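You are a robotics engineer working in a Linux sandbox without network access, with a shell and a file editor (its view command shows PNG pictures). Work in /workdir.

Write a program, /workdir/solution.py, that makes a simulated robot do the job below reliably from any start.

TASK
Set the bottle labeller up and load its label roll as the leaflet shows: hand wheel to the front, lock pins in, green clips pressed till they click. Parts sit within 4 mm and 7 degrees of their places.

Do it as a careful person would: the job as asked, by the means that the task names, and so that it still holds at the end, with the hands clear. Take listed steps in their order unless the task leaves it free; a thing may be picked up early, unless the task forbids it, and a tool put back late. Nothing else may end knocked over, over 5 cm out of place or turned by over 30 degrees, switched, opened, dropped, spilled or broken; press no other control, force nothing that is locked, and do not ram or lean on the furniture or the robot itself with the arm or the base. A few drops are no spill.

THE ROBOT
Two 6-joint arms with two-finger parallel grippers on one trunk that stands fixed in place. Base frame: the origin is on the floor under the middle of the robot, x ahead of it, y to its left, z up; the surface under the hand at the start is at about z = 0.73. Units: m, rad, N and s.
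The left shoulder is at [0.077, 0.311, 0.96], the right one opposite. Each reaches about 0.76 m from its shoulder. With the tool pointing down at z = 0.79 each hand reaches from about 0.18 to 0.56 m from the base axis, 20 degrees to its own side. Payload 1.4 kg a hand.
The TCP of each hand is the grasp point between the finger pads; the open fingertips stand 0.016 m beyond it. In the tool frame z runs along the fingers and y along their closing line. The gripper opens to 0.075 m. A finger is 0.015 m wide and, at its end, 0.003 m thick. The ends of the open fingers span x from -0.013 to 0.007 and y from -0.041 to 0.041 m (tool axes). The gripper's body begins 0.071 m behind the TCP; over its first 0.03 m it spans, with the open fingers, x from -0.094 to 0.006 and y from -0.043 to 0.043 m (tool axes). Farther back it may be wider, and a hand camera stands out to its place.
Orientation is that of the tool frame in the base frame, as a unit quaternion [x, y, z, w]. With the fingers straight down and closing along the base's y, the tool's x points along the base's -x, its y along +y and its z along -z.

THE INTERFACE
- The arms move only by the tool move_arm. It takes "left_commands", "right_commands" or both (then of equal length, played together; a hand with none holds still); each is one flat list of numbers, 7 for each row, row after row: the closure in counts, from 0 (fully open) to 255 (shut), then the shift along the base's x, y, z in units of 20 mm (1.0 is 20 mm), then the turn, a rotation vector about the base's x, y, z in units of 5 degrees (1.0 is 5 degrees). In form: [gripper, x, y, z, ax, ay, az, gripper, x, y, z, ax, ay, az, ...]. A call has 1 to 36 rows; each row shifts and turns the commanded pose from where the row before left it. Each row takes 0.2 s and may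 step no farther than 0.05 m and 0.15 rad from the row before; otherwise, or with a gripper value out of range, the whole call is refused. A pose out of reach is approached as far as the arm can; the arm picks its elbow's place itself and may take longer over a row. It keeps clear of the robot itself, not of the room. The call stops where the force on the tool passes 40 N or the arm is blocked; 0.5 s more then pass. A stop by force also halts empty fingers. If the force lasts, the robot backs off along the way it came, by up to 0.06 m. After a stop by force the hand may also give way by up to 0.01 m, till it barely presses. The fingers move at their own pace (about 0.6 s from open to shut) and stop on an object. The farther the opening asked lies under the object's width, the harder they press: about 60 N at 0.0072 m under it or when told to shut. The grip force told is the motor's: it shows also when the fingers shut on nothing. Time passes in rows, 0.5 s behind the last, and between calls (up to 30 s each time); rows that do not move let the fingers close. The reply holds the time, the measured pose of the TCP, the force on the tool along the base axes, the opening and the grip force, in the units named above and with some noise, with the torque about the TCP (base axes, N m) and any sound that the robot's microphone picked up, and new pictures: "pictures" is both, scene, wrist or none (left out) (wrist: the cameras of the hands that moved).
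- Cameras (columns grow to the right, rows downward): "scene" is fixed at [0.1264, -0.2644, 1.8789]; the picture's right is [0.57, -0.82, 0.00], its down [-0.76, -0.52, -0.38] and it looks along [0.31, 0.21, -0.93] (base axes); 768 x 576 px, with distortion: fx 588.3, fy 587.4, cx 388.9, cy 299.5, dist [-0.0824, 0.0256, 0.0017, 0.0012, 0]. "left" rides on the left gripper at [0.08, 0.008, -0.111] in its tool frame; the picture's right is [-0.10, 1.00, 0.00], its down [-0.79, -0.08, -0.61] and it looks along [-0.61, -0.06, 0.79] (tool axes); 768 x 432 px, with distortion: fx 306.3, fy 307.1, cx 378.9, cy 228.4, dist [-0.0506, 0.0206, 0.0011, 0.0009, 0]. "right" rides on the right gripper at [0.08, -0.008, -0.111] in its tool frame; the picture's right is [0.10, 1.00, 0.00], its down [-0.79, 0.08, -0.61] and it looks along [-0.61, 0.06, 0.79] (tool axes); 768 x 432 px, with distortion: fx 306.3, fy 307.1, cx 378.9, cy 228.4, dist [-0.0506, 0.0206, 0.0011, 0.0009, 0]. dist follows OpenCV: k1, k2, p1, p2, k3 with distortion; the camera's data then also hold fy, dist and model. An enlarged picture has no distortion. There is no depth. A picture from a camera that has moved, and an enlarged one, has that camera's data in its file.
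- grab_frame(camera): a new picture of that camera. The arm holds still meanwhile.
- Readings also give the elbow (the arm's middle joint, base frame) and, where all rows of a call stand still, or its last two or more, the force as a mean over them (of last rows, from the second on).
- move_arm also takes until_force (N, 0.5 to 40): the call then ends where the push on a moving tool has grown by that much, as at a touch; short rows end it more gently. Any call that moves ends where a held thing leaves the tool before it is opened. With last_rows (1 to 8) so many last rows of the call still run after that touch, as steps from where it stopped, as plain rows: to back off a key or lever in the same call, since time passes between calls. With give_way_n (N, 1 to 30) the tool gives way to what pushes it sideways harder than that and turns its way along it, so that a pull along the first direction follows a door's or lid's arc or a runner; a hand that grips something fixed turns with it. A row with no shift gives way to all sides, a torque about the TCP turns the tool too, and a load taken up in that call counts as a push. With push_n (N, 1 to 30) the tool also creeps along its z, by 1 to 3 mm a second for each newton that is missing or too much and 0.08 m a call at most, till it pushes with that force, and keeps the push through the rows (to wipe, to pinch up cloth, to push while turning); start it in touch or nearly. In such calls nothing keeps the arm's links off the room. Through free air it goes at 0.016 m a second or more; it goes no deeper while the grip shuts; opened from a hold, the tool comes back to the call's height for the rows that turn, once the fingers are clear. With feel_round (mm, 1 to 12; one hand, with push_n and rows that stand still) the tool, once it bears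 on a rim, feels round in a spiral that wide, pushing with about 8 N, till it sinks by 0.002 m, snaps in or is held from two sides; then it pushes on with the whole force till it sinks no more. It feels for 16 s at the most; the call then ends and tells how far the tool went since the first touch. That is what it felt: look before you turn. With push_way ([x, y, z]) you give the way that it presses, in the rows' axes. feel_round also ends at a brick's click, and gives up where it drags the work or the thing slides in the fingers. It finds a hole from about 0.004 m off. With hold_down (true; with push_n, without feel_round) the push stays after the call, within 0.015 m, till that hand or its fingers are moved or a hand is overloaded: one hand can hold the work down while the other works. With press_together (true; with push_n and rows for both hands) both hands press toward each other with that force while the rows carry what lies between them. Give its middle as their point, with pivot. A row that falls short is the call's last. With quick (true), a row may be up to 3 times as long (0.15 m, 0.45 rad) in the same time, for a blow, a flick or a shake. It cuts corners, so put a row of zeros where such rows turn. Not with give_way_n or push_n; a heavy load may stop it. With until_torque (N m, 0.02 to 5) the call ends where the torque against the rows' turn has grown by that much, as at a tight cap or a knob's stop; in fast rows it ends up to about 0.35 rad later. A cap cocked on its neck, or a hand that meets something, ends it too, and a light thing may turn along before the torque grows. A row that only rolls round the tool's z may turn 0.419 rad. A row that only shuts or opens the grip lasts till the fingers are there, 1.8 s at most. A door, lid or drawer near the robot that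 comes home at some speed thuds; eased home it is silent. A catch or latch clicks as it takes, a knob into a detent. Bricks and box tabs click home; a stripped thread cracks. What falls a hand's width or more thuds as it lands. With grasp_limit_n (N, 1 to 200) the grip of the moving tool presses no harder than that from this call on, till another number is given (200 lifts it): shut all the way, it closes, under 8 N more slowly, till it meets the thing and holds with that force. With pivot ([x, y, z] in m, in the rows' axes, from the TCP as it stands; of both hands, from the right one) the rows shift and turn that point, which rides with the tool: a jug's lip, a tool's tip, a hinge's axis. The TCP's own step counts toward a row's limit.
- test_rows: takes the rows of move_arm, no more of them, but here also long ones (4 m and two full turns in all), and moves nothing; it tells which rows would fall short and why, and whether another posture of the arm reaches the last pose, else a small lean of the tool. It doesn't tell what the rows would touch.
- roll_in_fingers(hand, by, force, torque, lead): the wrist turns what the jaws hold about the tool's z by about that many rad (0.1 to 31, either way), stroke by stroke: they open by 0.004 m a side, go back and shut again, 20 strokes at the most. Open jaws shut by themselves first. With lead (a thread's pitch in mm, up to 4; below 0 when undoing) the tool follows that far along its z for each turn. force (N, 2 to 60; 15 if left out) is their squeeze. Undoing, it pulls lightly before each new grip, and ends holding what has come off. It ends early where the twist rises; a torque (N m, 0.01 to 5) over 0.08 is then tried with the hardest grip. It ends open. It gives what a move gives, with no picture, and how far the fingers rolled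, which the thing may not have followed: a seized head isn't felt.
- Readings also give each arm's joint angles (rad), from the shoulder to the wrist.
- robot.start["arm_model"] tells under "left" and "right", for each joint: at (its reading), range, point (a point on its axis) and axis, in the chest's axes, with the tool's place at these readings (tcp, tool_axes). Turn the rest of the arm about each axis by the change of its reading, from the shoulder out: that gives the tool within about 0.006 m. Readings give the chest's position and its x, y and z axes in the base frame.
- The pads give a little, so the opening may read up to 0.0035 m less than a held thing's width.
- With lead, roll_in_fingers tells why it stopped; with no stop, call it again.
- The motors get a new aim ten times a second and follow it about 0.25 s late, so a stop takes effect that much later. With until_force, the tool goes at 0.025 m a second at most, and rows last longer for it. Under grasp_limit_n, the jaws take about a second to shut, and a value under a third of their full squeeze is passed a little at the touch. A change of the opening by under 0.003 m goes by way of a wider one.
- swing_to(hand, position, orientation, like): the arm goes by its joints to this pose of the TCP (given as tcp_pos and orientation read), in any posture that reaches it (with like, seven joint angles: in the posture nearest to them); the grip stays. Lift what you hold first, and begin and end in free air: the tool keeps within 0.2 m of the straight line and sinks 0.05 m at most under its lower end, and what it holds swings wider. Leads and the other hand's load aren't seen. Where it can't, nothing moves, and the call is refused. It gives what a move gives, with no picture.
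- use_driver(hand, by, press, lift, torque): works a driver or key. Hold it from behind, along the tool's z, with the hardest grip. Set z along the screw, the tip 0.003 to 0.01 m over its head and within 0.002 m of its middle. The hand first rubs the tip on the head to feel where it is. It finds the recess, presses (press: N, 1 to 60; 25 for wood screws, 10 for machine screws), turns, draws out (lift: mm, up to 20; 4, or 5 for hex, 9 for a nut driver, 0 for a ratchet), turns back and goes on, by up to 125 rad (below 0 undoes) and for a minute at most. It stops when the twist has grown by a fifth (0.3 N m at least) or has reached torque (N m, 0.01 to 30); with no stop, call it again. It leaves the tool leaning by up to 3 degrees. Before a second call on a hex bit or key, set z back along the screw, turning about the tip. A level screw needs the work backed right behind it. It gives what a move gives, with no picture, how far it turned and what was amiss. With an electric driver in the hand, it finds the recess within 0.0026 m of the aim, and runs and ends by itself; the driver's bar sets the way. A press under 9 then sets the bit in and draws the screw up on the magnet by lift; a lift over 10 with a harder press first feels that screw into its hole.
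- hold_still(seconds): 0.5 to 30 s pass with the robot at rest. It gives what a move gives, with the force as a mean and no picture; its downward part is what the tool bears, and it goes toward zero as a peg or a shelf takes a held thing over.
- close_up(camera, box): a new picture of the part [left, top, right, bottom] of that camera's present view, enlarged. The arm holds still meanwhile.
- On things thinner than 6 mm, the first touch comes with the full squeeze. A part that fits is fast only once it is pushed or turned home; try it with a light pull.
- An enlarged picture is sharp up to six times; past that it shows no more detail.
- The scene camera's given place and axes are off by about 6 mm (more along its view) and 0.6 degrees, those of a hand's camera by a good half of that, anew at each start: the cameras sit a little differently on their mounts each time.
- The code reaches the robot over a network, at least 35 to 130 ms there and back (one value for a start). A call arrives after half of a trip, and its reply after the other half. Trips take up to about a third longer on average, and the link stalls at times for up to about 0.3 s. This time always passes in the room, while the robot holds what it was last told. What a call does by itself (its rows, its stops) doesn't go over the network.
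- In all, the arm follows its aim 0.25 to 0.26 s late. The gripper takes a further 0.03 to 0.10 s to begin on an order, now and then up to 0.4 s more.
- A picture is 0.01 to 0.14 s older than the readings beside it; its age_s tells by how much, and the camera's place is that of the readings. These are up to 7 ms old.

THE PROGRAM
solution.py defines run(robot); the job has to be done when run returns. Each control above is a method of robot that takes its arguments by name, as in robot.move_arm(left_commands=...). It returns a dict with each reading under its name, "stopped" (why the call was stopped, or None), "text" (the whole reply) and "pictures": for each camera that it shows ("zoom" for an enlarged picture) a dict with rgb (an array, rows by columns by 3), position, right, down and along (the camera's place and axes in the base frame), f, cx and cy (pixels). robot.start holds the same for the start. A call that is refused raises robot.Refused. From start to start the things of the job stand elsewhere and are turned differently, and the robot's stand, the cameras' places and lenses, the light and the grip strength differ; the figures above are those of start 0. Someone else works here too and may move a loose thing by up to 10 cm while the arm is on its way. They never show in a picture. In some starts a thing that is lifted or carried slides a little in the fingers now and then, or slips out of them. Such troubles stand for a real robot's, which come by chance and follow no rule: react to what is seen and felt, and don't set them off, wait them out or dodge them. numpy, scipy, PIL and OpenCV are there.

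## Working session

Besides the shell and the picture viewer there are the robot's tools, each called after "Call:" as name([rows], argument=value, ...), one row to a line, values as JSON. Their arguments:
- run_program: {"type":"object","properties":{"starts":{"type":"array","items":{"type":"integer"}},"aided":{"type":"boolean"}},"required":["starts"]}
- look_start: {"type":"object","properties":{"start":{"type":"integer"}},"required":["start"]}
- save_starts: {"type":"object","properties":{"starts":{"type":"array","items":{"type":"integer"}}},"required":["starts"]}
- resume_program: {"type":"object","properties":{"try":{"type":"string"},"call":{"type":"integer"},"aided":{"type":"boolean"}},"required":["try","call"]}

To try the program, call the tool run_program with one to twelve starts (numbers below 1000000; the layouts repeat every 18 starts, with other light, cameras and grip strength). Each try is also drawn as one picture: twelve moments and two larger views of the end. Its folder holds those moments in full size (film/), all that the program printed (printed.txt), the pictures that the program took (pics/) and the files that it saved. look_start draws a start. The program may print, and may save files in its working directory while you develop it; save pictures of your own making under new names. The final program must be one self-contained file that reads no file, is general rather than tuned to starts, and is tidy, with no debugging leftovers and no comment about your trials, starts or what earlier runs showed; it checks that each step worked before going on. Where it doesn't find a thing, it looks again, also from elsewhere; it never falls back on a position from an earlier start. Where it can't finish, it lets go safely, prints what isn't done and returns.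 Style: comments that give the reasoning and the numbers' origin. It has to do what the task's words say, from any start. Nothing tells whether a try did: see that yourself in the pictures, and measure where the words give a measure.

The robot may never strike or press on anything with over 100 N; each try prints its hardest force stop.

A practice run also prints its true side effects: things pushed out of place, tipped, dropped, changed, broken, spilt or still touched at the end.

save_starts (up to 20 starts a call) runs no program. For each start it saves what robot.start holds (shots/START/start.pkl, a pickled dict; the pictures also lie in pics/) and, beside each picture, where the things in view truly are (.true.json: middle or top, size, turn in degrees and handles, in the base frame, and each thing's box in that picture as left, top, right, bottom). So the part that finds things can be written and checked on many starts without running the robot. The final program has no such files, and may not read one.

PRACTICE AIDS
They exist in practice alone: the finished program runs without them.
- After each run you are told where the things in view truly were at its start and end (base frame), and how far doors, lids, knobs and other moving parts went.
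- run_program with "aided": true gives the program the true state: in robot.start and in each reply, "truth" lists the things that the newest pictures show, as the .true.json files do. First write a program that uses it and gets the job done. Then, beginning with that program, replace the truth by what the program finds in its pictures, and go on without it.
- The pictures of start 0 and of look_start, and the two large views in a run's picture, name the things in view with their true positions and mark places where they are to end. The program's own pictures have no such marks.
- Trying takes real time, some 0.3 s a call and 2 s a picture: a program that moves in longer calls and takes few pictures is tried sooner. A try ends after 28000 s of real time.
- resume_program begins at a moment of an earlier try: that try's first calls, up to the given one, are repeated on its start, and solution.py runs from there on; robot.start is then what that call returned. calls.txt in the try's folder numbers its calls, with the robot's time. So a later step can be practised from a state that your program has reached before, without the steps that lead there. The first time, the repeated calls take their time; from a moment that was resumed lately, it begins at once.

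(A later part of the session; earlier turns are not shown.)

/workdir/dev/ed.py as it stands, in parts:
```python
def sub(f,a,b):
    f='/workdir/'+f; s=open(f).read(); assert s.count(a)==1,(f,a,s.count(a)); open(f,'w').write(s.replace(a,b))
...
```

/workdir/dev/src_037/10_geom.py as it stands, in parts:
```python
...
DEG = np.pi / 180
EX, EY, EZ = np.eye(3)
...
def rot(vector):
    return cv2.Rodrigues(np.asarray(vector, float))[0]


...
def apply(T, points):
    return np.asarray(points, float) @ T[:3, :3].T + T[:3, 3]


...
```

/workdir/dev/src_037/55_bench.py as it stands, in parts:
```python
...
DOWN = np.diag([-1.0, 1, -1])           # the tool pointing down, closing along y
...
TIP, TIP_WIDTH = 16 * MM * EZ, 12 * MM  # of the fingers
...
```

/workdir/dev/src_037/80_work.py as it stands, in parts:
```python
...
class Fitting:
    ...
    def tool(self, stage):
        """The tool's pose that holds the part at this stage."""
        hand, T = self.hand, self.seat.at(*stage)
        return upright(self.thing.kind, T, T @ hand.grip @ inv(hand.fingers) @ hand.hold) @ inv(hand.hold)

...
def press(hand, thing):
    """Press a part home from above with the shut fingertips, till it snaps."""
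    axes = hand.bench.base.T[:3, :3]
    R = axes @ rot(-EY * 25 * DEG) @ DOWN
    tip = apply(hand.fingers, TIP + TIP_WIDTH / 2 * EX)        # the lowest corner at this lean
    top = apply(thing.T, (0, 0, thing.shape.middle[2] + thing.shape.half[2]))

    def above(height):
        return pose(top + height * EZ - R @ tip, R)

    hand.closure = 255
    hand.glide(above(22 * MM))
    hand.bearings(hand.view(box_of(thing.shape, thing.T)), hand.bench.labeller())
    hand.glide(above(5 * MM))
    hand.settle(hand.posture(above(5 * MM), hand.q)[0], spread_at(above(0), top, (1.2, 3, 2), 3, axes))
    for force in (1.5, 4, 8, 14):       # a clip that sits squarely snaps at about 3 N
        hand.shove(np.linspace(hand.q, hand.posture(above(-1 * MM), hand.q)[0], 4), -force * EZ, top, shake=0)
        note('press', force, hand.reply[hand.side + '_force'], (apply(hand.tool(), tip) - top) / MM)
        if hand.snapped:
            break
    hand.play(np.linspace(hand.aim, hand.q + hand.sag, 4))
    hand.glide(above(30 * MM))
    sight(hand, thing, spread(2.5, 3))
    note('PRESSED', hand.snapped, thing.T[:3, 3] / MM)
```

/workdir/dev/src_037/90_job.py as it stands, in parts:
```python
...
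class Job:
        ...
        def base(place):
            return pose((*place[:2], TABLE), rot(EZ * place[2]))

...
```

```bash
cd /workdir; n=$(grep -n "checkpoint t_rear_clip" runs/037_start144/log.txt | cut -d: -f1); sed -n "$((n)),$((n+50))p" runs/037_start144/log.txt | grep -v "^fingers\|^ways\|snap [0-9]" | cut -c1-170
```

```text
== checkpoint t_rear_clip call 391 t 514.90 cpu 129 04:42:09
held 0 0.98 [ 1.  -0.1 -0.2  0.3 -1.6  0.7]
bearings 0.82 861 [ 1.1 -0.3  1.1 -0.1  0.  -0.1]
   truth-est [1.6 2.6 0.2] elbow 1.06
held 0 0.98 [-0.2 -0.   0.1  0.2 -0.1  0.4]
bearings 0.81 809 [ 0.3 -0.8 -0.1 -0.  -0.  -0.3]
   truth-est [1.6 2.8 0.5] elbow 1.05
line up [ 3.4 -1.3 19.1  0.2  6.1  0.6]
held 0 0.98 [-0.   0.  -0.   0.   0.1  0.1]
bearings 0.81 710 [-1.2  1.9 -0.3 -0.1  0.   0.3]
   truth-est [1.6 2.1 0.9] elbow 1.03
line up [ 3.4  2.4 10.7  0.8  6.8  0.2]
held 0 0.97 [ 0.  0. -0.  0.  0.  0.]
bearings 0.80 654 [-0.   0.   0.1  0.1 -0.   0. ]
   truth-est [1.6 2.3 0.2] elbow 1.04
line up [ 4.3  1.2 10.3  0.7  6.6  0.1]
engaged [2.3 0.8 3.2 0.2 7.2 0.1]
shoved 1 -7 6 0.5 [0.2 1.9 3.3 0.7 5.  0.2]
shoved 1 -7 6 0.5 [-2.   1.8  0.9  0.6  5.4  0.2]
shoved 1 -7 6 0.5 [-4.   1.1  0.1  0.4  5.8  0.3]
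HEARD 'snap'
shoved -2 0 0 4.0 [ 1.2  1.4 -0.5 -0.  -0.2  0.1]
bearings 0.75 596 [-0.5 -1.1 -0.4  0.2 -0.2 -0.1]
sight green clip 0.97 seen 0.79 tint 1.00 0.07 [523.6 -30.9 796.1] [ 0.6 -0.4 -0.4  0.5 -1.6  0.8]
FINAL rear clip [ 0.6 -0.4 -0.4  0.5 -1.6  0.8]
== checkpoint p_rear_clip call 429 t 555.60 cpu 133 04:43:15
route front clip 0.81 right front clip
plan 0.81 30.00
bearings 0.86 998 [-1.4  1.5  0.9 -0.1 -0.5 -0.3]
sight green clip 0.93 seen 0.78 tint 1.00 0.05 [ 553.6 -180.5  745.1] [ 0.1 -0.2 -0.   0.  -2.1 -0.6]
plan 0.87 30.00
bearings 0.82 1019 [ 0.3 -0.3 -0.5  0.1 -0.  -0.1]
sight green clip 0.96 seen 0.78 tint 1.00 0.02 [ 554.3 -180.5  744.6] [ 0.8 -0.  -0.5  0.2 -0.1  0.7]
close in [ 1.   0.9 -1.4 -0.1  0.1  0.3]
close in [ 0.5  0.5  0.9  0.  -0.2  0.1]
gap 63.30 60.40
held 0 0.98 [-0.1 -0.1 -0.  -0.3 -1.  -0.6]
```

```bash
cd /workdir; n=$(grep -n "MISHAP" runs/037_start136/log.txt | cut -d: -f1); sed -n "$((n-24)),$((n+28))p" runs/037_start136/log.txt | grep -v "^fingers\|^ways" | cut -c1-170
```

```text
sight side plate 0.91 seen 0.81 tint 0.05 0.05 [ 573.4 -125.5  767.7] [ 0.2 -0.4  0.2 -0.1 -0.4 -0. ]
  snap 8
FINAL rear side plate [ 0.2 -0.4  0.2 -0.1 -0.4 -0. ]
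== checkpoint p_rear_side_plate call 92 t 215.90 cpu 111 04:34:19
make way front side plate black roller 0.05
make way front side plate peel plate 0.00
make way front side plate green clip 11.90
plan 0.00 15.00
bearings 0.93 848 [-2.4 -3.3 -1.4  0.4 -0.4  0.2]
sight green clip 0.91 seen 0.80 tint 0.99 0.01 [ 532.4 -268.2  745.7] [ 0.1  0.6  0.  -0.2 -0.8  0.3]
  snap 9
sight green clip 0.88 seen 0.79 tint 0.89 0.02 [ 596.9 -278.4  745.9] [ 2.3  0.3 -0.3  1.7  0.2  2. ]
plan 0.00 15.00
bearings 0.86 684 [ 0.1 -2.1 -0.7  0.2  0.2 -0. ]
sight green clip 0.93 seen 0.79 tint 1.00 0.00 [ 532.5 -268.8  745.3] [ 0.3 -0.6 -0.3  0.1  0.3 -0.1]
  snap 10
close in [ 1.3 -0.4  2.3 -0.1  0.1 -0.1]
close in [ 0.3 -0.2  1.1  0.2 -0.1 -0. ]
gap 0.00 39.50
MISHAP making way the fingers missed the green clip
== checkpoint m_making_way call 117 t 263.60 cpu 131 04:35:27
make way front side plate black roller 0.05
make way front side plate peel plate 0.00
make way front side plate green clip inf
plan 0.12 25.00
bearings 0.76 1003 [-1.8  1.3  1.5  0.2 -0.1  0.3]
sight green clip 0.91 seen 0.78 tint 1.00 0.03 [ 535.7 -298.9  746.1] [  3.2 -30.1   0.8  -0.2  -1.2  -1.5]
  snap 11
sight side plate 0.71 seen 0.71 tint 0.00 0.00 [ 599.8 -382.5  766.1] [-0.  -0.4  0.2 -0.4 -0.1 -0.1]
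sight green clip 0.92 seen 0.77 tint 0.93 0.00 [ 597.4 -279.2  745.3] [ 0.7 -0.8 -0.6  0.4  0.4  0.1]
plan 0.00 15.00
bearings 0.86 833 [-0.5 -0.7 -0.4 -0.7 -0.3 -0.5]
sight green clip 0.92 seen 0.79 tint 1.00 0.01 [ 536.3 -298.9  745.1] [ 0.6  0.1 -1.  -0.3  0.8 -1.1]
  snap 12
close in [-0.3  0.7 -3.1 -0.1 -0.2  0.2]
close in [ 0.5 -0.5 -0.1  0.2 -0.1  0.1]
gap 62.80 53.90
held 0 0.96 [ 0.7 -0.   1.1 -0.1 -0.8 -0.3]
  snap 13
== checkpoint t_place_for_the_green_clip call 133 t 299.70 cpu 150 04:36:38
held 0 0.97 [ 0.6 -0.  -0.4  0.2  0.7 -0. ]
bearings 0.69 695 [-0.1  4.7 -4.9 -0.5 -0.2 -0.1]
```

```bash
cd /workdir; PYTHONPATH=dev python3 - <<'E'
from ed import *
sub('src/80_work.py','''    """Press a part home from above with the shut fingertips, till it snaps."""
    axes = hand.bench.base.T[:3, :3]
    R = axes @ rot(-EY * 25 * DEG) @ DOWN
    tip = apply(hand.fingers, TIP + TIP_WIDTH / 2 * EX)        # the lowest corner at this lean
''','''    """Press a part home from above with the shut fingertips, till it snaps. The hand keeps the lean that was
    planned for holding the part there, so the place is within easy reach."""
    axes, R = hand.bench.base.T[:3, :3], hand.tool()[:3, :3]
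    tip = apply(hand.fingers, TIP + TIP_WIDTH / 2 * EX)        # the lowest corner of a hand that leans forward
''')
E
n=$(grep -n "MISHAP" runs/037_start138/log.txt | cut -d: -f1); sed -n "$((n-10)),$((n+34))p" runs/037_start138/log.txt | grep -v "^fingers\|^ways" | cut -c1-170; grep -H "slipped" runs/0{25,31,36,37}_*/log.txt; cat dev/drop.py
```

```text
sight guide disc 0.96 seen 0.84 tint 0.90 0.00 [402.4 302.6 771.1] [ 0.7  0.5 -0.2 -0.   0.  -0.5]
  snap 62
close in [ 1.5  0.5  0.5 -0.  -0.5  0.3]
close in [-1.   0.3  0.3  0.  -0.2  0.1]
gap 67.30 53.10
held 0 0.99 [-0.3 -0.1 -0.4 -0.   1.2  0. ]
  snap 63
== checkpoint t_inner_disc call 431 t 617.10 cpu 152 04:44:03
STOPPED stopped in row 24 (left hand): the held thing left the tool; the commanded pose is now the measured one
MISHAP inner disc the guide disc slipped out of the fingers
== checkpoint m_inner_disc call 432 t 624.60 cpu 153 04:44:13
bearings 0.79 731 [ 0.2  0.   0.9  0.2  0.  -0.1]
bearings 0.86 692 [-0.2  0.4 -0.1  0.   0.1 -0.1]
sight guide disc 0.99 seen 0.63 tint 0.94 0.00 [444.7  24.  774.2] [ 0.3  0.2 -0.9  0.  -1.9 -0.8]
FOUND guide disc [444.7  24.  774.2] FALSE? 277
route inner disc 0.17 left inner disc
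plan 0.17 40.00
bearings 0.76 1282 [ 0.2  4.9 -3.3  0.9  0.2 -0.1]
sight guide disc 0.97 seen 1.00 tint 0.89 0.00 [441.8  23.7 774.8] [-2.9 -0.3  0.6  0.  -0.5 -0.6]
  snap 64
plan 0.17 40.00
bearings 0.77 1277 [ 3.4 -0.4 -0.3  0.1  0.   0.3]
sight guide disc 0.98 seen 1.00 tint 0.88 0.00 [444.3  23.7 774.5] [ 2.5  0.1 -0.3  0.  -0.3  0.1]
  snap 65
close in [-0.   0.5 -1.5  0.1  0.1  0.1]
close in [ 0.8  0.2 -0.3  0.2 -0.3  0.2]
gap 67.40 53.10
held 0 0.99 [ 1.1 -0.2 -0.6  0.1  1.1 -0.3]
  snap 66
== checkpoint t_inner_disc call 454 t 662.00 cpu 161 04:45:06
held 0 0.99 [ 0.1 -0.   0.1  0.   0.6 -0.6]
bearings 0.87 802 [-0.  -0.  -0.2  0.1  0.2  0.2]
  snap 67
   truth-est [-3.2 -4.4  0.3] elbow 1.91
held 0 0.99 [ 0.   0.   0.   0.   0.7 -0. ]
bearings 0.87 828 [-0.4  0.   0.4 -0.  -0.  -0.1]
  snap 68
   truth-est [-3.6 -4.2 -0.2] elbow 1.88
line up [-87.9  -0.8  -0.   -0.    0.6  -0.3]
runs/025_start10/log.txt:MISHAP orange roller the orange roller slipped out of the fingers
runs/025_start17/log.txt:MISHAP label roll the label roll slipped out of the fingers
runs/031_start100/log.txt:MISHAP inner disc the guide disc slipped out of the fingers
runs/031_start107/log.txt:MISHAP label roll the label roll slipped out of the fingers
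runs/037_start138/log.txt:MISHAP inner disc the guide disc slipped out of the fingers
DROPS={}
_follow=Hand.follow; _run=Fitting.run; _look=Fitting.look
def drop(self):
    kind=self.held.kind; note('DROPPING',kind.name,'at',self.T[:3,3]/MM); c=self.closure
    self.closure=self.closure_for(kind.width+10*MM); Arm.play(self,[self.aim]*4); self.closure=c; Arm.play(self,[self.aim]*3)
    self.dropped=kind
    self.play([self.aim])
    note('NOT DROPPED')
def follow(self,postures):
    cut=getattr(self,'cut',None)
    if cut is not None and cut<=1 and self.held:
        self.cut=None; n=max(int(cut*len(postures)),1); _follow(self,postures[:n]); drop(self); return _follow(self,postures[n-1:])
    return _follow(self,postures)
def look(self,doubt):
    _look(self,doubt); h=self.hand
    if getattr(h,'cut',None) is not None and h.cut>1:
        h.cut-=1
        if h.cut<=1: h.cut=None; drop(h)
def frun(self):
    if self.seat.name in DROPS: self.hand.cut=DROPS.pop(self.seat.name)
    return _run(self)
Hand.follow=follow; Fitting.run=frun; Fitting.look=look
_search=Job.search
def search(self,kinds):
    _search(self,kinds)
    if len(kinds)==1:
        r=self.busy.robot.grab_frame(camera='scene')
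        note('TRUTH',[(t['centre'],t['yaw'],t.get('tilt')) for t in r.get('truth',[]) if NAMES.get(t['name']) is kinds[0]])
Job.search=search
def assemble(self,steps):
    first=0; rng=np.random.default_rng(start_no()+SEED)
    for k in PICK(start_no()): DROPS[steps[k].name]=rng.uniform(.05,1) if rng.uniform()<.6 else rng.choice([2,3,4])
    skip=set()
    for k,seat in enumerate(steps[first:],first):
        if k in skip: continue
        self.bench.seat=seat
        for h in self.hands: h.snapped=False
        self.attempt('making way', lambda: self.make_way(seat, steps[k + 1:]))
        if not self.attempt(seat.name,lambda: self.fill(seat)):
            note('FAILED',seat.name); print('FAILED',seat.name); self.attempt('leaving',self.leave)
            if k<2: skip|={2,3,4,5,6}
            if k==7: skip|={8,10}
        checkpoint('p_'+seat.name,self)
        if not DROPS: break
Job.assemble=assemble; Job.TRIES=5
SEED=0
PICK=lambda s:[(1,4,5,7,11),(2,6,8,9),(0,3,5,9,10)][s%3]
@guarded
def run(robot):
    Job(Counted(robot)).run()
```

```bash
cd /workdir; cat dev/dstat.py; ls runs | sed 's/_.*//' | uniq -c | tail -14; for r in 033 034 035; do python3 dev/dstat.py $r | cut -c1-200; done
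```

```text
import sys,glob,re
for d in sorted(sum((glob.glob(f'/workdir/runs/{r}_start*') for r in sys.argv[1:]),[])):
    L=open(d+'/log.txt').read().split('\n'); base=[l for l in L if l.startswith('BASE')][0]; b=[float(x) for x in re.findall(r'-?\d+\.?\d*',base)[:2]]
    print(d.split('_')[-1],'base',b); cur=[]
    for l in L:
        if l.startswith('DROPPING'):
            v=[float(x) for x in re.findall(r'-?\d+\.?\d*',l)]; cur.append('DROP(%.0f,%.0f,%.0f)'%(v[0]-b[0],v[1]-b[1],v[2]-730))
        if l.startswith('STOPPED') and 'left the tool' in l and not cur: cur.append('NATURAL')
        if l.startswith('TRUTH'):
            t=' '.join('(%.0f,%.0f,%.0f y%.0f t%s)'%(c[0]*1e3-b[0],c[1]*1e3-b[1],c[2]*1e3-730,y or 0,t) for c,y,t in eval(l[6:]))
            if not any(t==c for c in cur): cur.append(t)
        if l.startswith('route') and 'place for' in l: cur.append('detour')
        if l.startswith('FAILED'): cur.append('**FAILED**')
        if l.startswith('== checkpoint p_'):
            if cur: print('   ',l.split()[2][2:],*cur[:5],*cur[5:][-1:])
            cur=[]
      8 024
     12 025
      1 026
      2 027
      1 028
      1 029
      6 030
     12 031
      1 032
      1 033
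      1 034
     12 035
     12 036
     12 037
start112 base [519.0, -31.1]
    black_roller DROP(-11,-122,134) (-7,-127,75 y90 t5)
    front_clip DROP(-63,-90,98)
    label_roll DROP(-54,217,161) (-33,205,29 y-85 t58)
    spool DROP(-113,45,90) (-89,52,25 y-92 t26)
start113 base [524.0, -123.0]
    rear_side_plate DROP(4,-362,128)
    front_side_plate (4,-350,35 y-90 t0) (52,-97,37 y-90 t0)
    orange_roller DROP(-46,-284,125) (-51,-278,40 y-137 t28)
    rear_clip DROP(52,-106,135)
    front_clip (54,-105,67 y-90 t2) (139,-110,7 y-96 t180) **FAILED**
    spool DROP(70,296,168) (262,241,20 y164 t45) **FAILED**
    outer_disc DROP(-65,177,162) (20,116,84 y-90 t0) (-98,219,8 y-155 t84)
start114 base [469.8, 78.2]
    front_side_plate DROP(-60,-104,84)
    peel_plate DROP(-17,-117,138) (-10,-112,76 y-84 t10) **FAILED**
    rear_clip DROP(60,-98,117)
    front_clip (110,-116,13 y-30 t170) (56,-106,67 y-90 t0) **FAILED**
    inner_disc DROP(-70,114,86)
    outer_disc (-174,366,14 y-90 t108) (24,115,84 y-90 t23)
    left_lock_pin DROP(-28,131,195)
start115 base [523.2, -25.6]
    black_roller DROP(-17,-78,112) (-8,-75,67 y-77 t57)
    front_clip DROP(-49,-110,164) (53,-102,67 y-90 t0) (-43,-114,72 y-93 t0) **FAILED**
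    label_roll DROP(-150,282,90) (-140,282,37 y-94 t1)
    spool DROP(-105,33,88) (-94,32,25 y-87 t25)
start116 base [523.2, 21.3]
    rear_side_plate DROP(37,-101,133) (39,-122,37 y-87 t0) (59,-351,20 y-92 t90)
    front_side_plate detour detour
    orange_roller DROP(-18,-108,91) (-11,-119,51 y-90 t22)
    rear_clip DROP(52,-155,135)
    front_clip (-1,-190,7 y-2 t180) (53,-99,67 y-89 t0) **FAILED**
    spool DROP(-126,179,166) (-143,179,20 y81 t4)
    outer_disc DROP(-60,236,158) (21,122,84 y-90 t0) (-56,236,43 y-91 t15)
start117 base [521.8, 27.7]
    front_side_plate DROP(-64,-99,102) (54,-98,37 y-90 t0) (-27,-97,22 y-90 t106) **FAILED**
    inner_disc DROP(-93,184,150)
    outer_disc (-131,185,4 y-169 t90) (22,115,84 y-90 t1)
    left_lock_pin DROP(20,324,176)
    right_lock_pin (-38,116,101 y-78 t0) (-38,336,15 y-44 t90) **FAILED**
start118 base [523.1, -29.2]
    black_roller DROP(-6,-82,90) (-2,-79,51 y-90 t0)
    peel_plate (-95,-226,14 y92 t109) **FAILED**
    front_clip (55,-99,67 y-90 t2) (80,-244,15 y-88 t0) DROP(72,-244,134) (55,-99,67 y-90 t2) (77,-244,15 y-83 t0)
    label_roll DROP(-129,290,106) (-119,290,37 y-93 t0)
    spool DROP(-95,37,93) (-147,40,28 y-89 t90)
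start119 base [521.1, -29.3]
    rear_side_plate DROP(51,-96,102)
    front_side_plate (54,-91,38 y-90 t3) (69,-91,37 y-90 t19) detour **FAILED**
    spool DROP(-131,72,83) (-126,73,20 y92 t0) (-216,30,20 y-26 t155)
    outer_disc DROP(-60,237,187) (23,122,84 y-90 t0) (-93,208,8 y-46 t95)
start120 base [523.3, -75.1]
    front_side_plate DROP(-70,-101,98) (53,-95,37 y-90 t0) (-96,-92,12 y-90 t107) **FAILED**
    inner_disc DROP(-108,308,190)
    outer_disc (-117,450,35 y-93 t88) (21,118,84 y-90 t9)
    left_lock_pin DROP(-44,112,183)
    right_lock_pin (-52,-4,16 y101 t90) (-39,118,101 y-114 t0) detour
start121 base [516.5, -130.9]
    black_roller NATURAL (-0,-84,67 y91 t27) DROP(2,-76,98) (4,-77,51 y90 t22)
    orange_roller detour
    front_clip DROP(-58,-95,118) (60,-97,67 y-90 t0) (-52,-97,68 y-90 t0)
    label_roll DROP(-113,181,132) (-100,197,29 y-72 t2) (-78,133,30 y-99 t90)
    spool DROP(-117,33,98) (-120,66,20 y-100 t44)
start122 base [473.2, 73.6]
    rear_side_plate DROP(49,-100,102)
    front_side_plate (52,-94,38 y-90 t4) (71,-97,37 y-93 t22)
    black_roller **FAILED**
    orange_roller DROP(-93,-434,126) (-113,-424,22 y-90 t89) **FAILED**
    rear_clip DROP(54,-97,117) **FAILED**
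    front_clip **FAILED**
    spool DROP(-119,53,89) (-127,55,20 y85 t7)
    outer_disc DROP(-91,118,135) (21,119,84 y-90 t11) (-131,119,4 y-90 t90)
start123 base [520.3, -77.5]
    front_side_plate DROP(-60,-96,99)
    peel_plate DROP(-107,-253,162) (-98,-252,31 y-85 t5)
    rear_clip DROP(60,-112,139)
    front_clip (58,-100,67 y90 t2) (150,-126,7 y-87 t180) **FAILED**
    inner_disc DROP(-92,117,88)
    spool (-382,234,-664 y-53 t90) **FAILED**
    outer_disc (-120,128,4 y-89 t90) (24,120,84 y-90 t0)
    left_lock_pin DROP(-22,156,222)Traceback (most recent call last):
  File "/workdir/dev/dstat.py", line 3, in <module>
    L=open(d+'/log.txt').read().split('\n'); base=[l for l in L if l.startswith('BASE')][0]; b=[float(x) for x in re.findall(r'-?\d+\.?\d*',base)[:2]]
                                                  ~~~~~~~~~~~~~~~~~~~~~~~~~~~~~~~~~~~~~~^^^
IndexError: list index out of range
Traceback (most recent call last):
  File "/workdir/dev/dstat.py", line 3, in <module>
    L=open(d+'/log.txt').read().split('\n'); base=[l for l in L if l.startswith('BASE')][0]; b=[float(x) for x in re.findall(r'-?\d+\.?\d*',base)[:2]]
                                                  ~~~~~~~~~~~~~~~~~~~~~~~~~~~~~~~~~~~~~~^^^
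IndexError: list index out of range
```

View /workdir/pics/leaf.png

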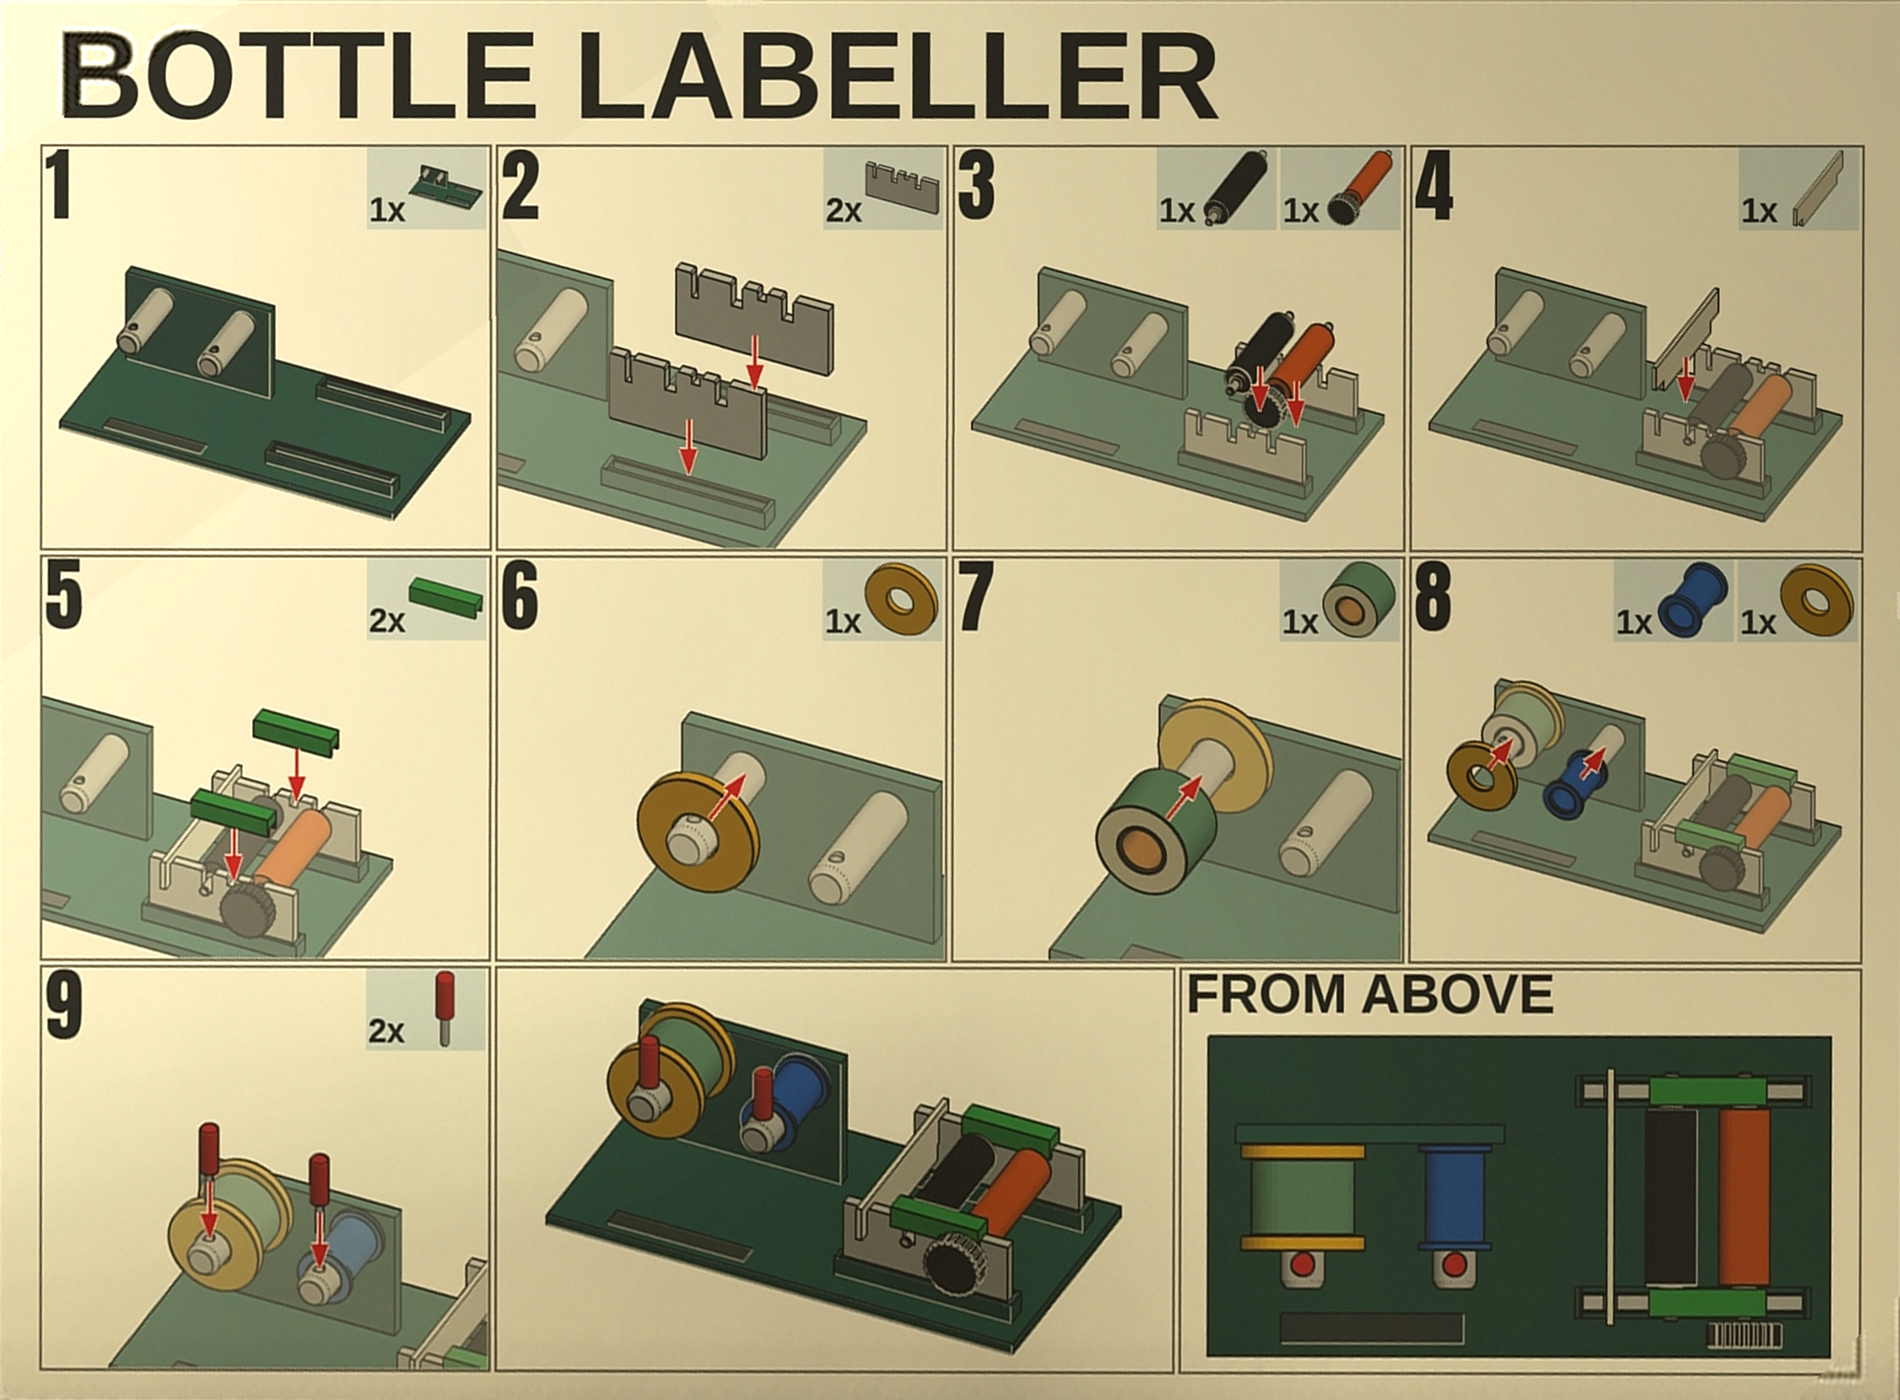

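View /workdir/runs/037_start138/film.png

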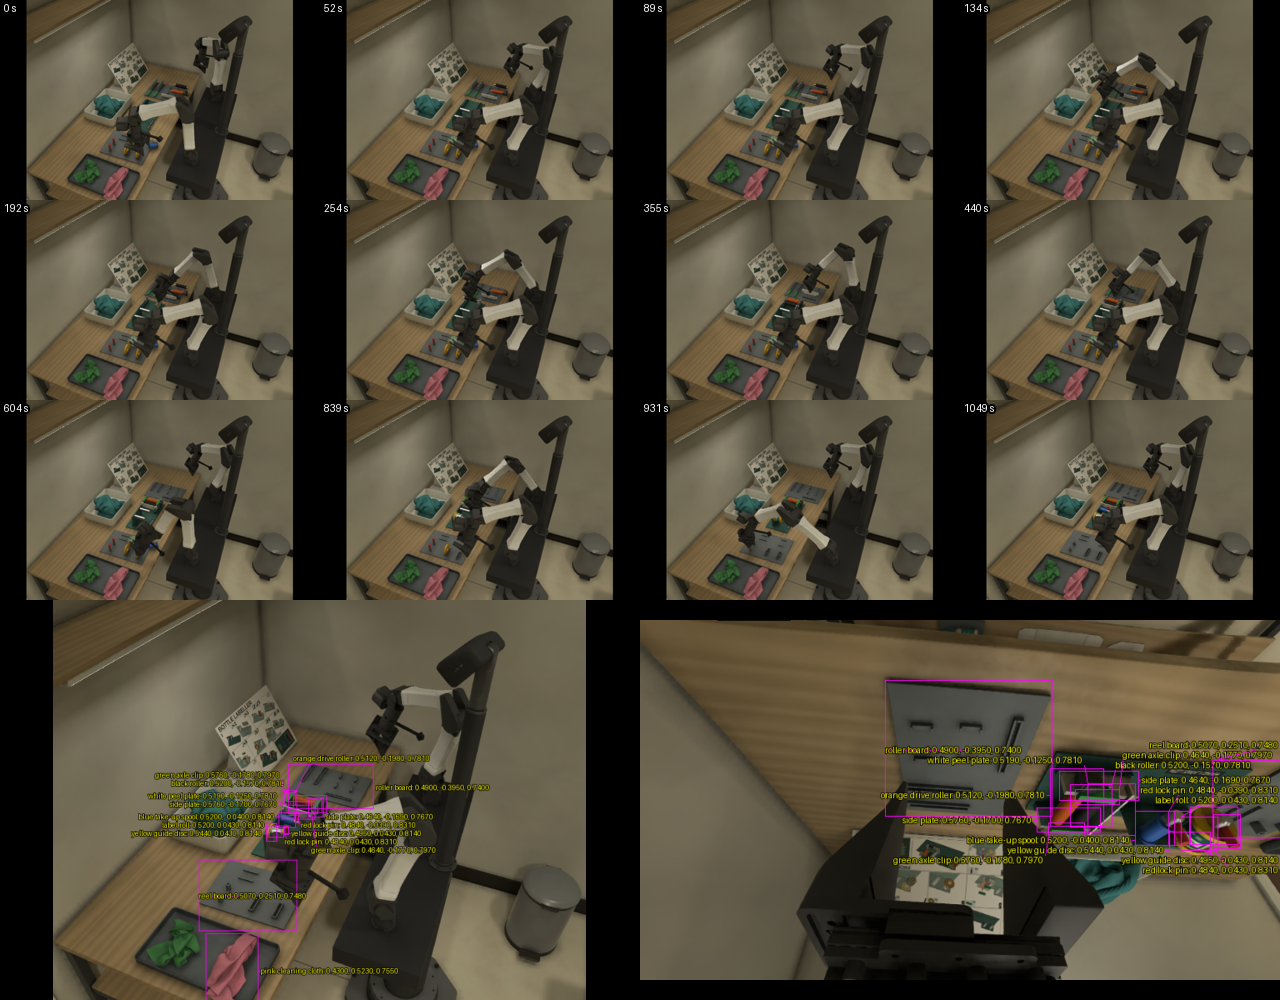

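```bash
cd /workdir; python3 dev/strip.py solution.py; python3 -m py_compile solution.py; sed -n 1,60p solution.py; grep -n -i -E "open\(|pickle|truth|note\(|snap\(|checkpoint|import " solution.py; cp solution.py dev/final_038.py; cp -r src dev/src_038
```

```text
undefined set()
2146 lines
"""Set up the bottle labeller and load its label roll, in the leaflet's order: side plates, black roller,
orange roller with its hand wheel to the front, peel plate, green clips, disc, roll, spool, disc, lock pins.

The parts fit with about a millimetre of play, while the arms' readings are off by several millimetres and
degrees. So nothing is placed by the readings alone:

- Shapes of the kit are fitted to the edges in the hand cameras' pictures. The labeller and the boards in
  the same picture tell where the hand truly is, and the held part is measured in the fingers.
- Each grip is chosen to suit both where the part lies and where it goes, within the arm's reach and clear of
  all else. If there is none, the part is first laid down turned.
- The joints' friction is overcome by short kicks, and the last millimetres are felt with a few newtons.
- Every part is looked at after it is let go, and the clips are listened to. What has been moved, has slipped
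  or doesn't sit is looked for and taken again.

Poses are 4 x 4 matrices in metres, in the robot's base frame. Doubts and tolerances are 6 x 6 covariances of
a shift and a turn.
"""
from contextlib import suppress
from functools import cached_property, lru_cache, reduce
from itertools import product

import cv2
import numpy as np
from scipy.linalg import block_diag
from scipy.optimize import least_squares
from scipy.spatial import ConvexHull
from scipy.spatial.transform import Rotation

MM = 0.001
DEG = np.pi / 180
EX, EY, EZ = np.eye(3)


class Mishap(Exception):
    """A step didn't turn out as it should."""


# ---------------------------------------------------------------------------------------------
# Poses
# ---------------------------------------------------------------------------------------------

def unit(v):
    v = np.asarray(v, float)
    return v / np.maximum(np.linalg.norm(v, axis=-1, keepdims=True), 1e-12)


def rot(vector):
    return cv2.Rodrigues(np.asarray(vector, float))[0]


def rotvec(matrix):
    return Rotation.from_matrix(matrix).as_rotvec()


def pose(position=(0, 0, 0), rotation=None):
    T = np.eye(4)
    T[:3, 3] = position
    if rotation is not None:
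        T[:3, :3] = rotation
    return T
18:from contextlib import suppress
19:from functools import cached_property, lru_cache, reduce
20:from itertools import product
22:import cv2
23:import numpy as np
24:from scipy.linalg import block_diag
25:from scipy.optimize import least_squares
26:from scipy.spatial import ConvexHull
27:from scipy.spatial.transform import Rotation
264:        """How far each point is from the solids; near corners a little less than the truth."""
1115:        """One view tells distance poorly. What seems sunk into the floor is in truth nearer to the camera."""
```

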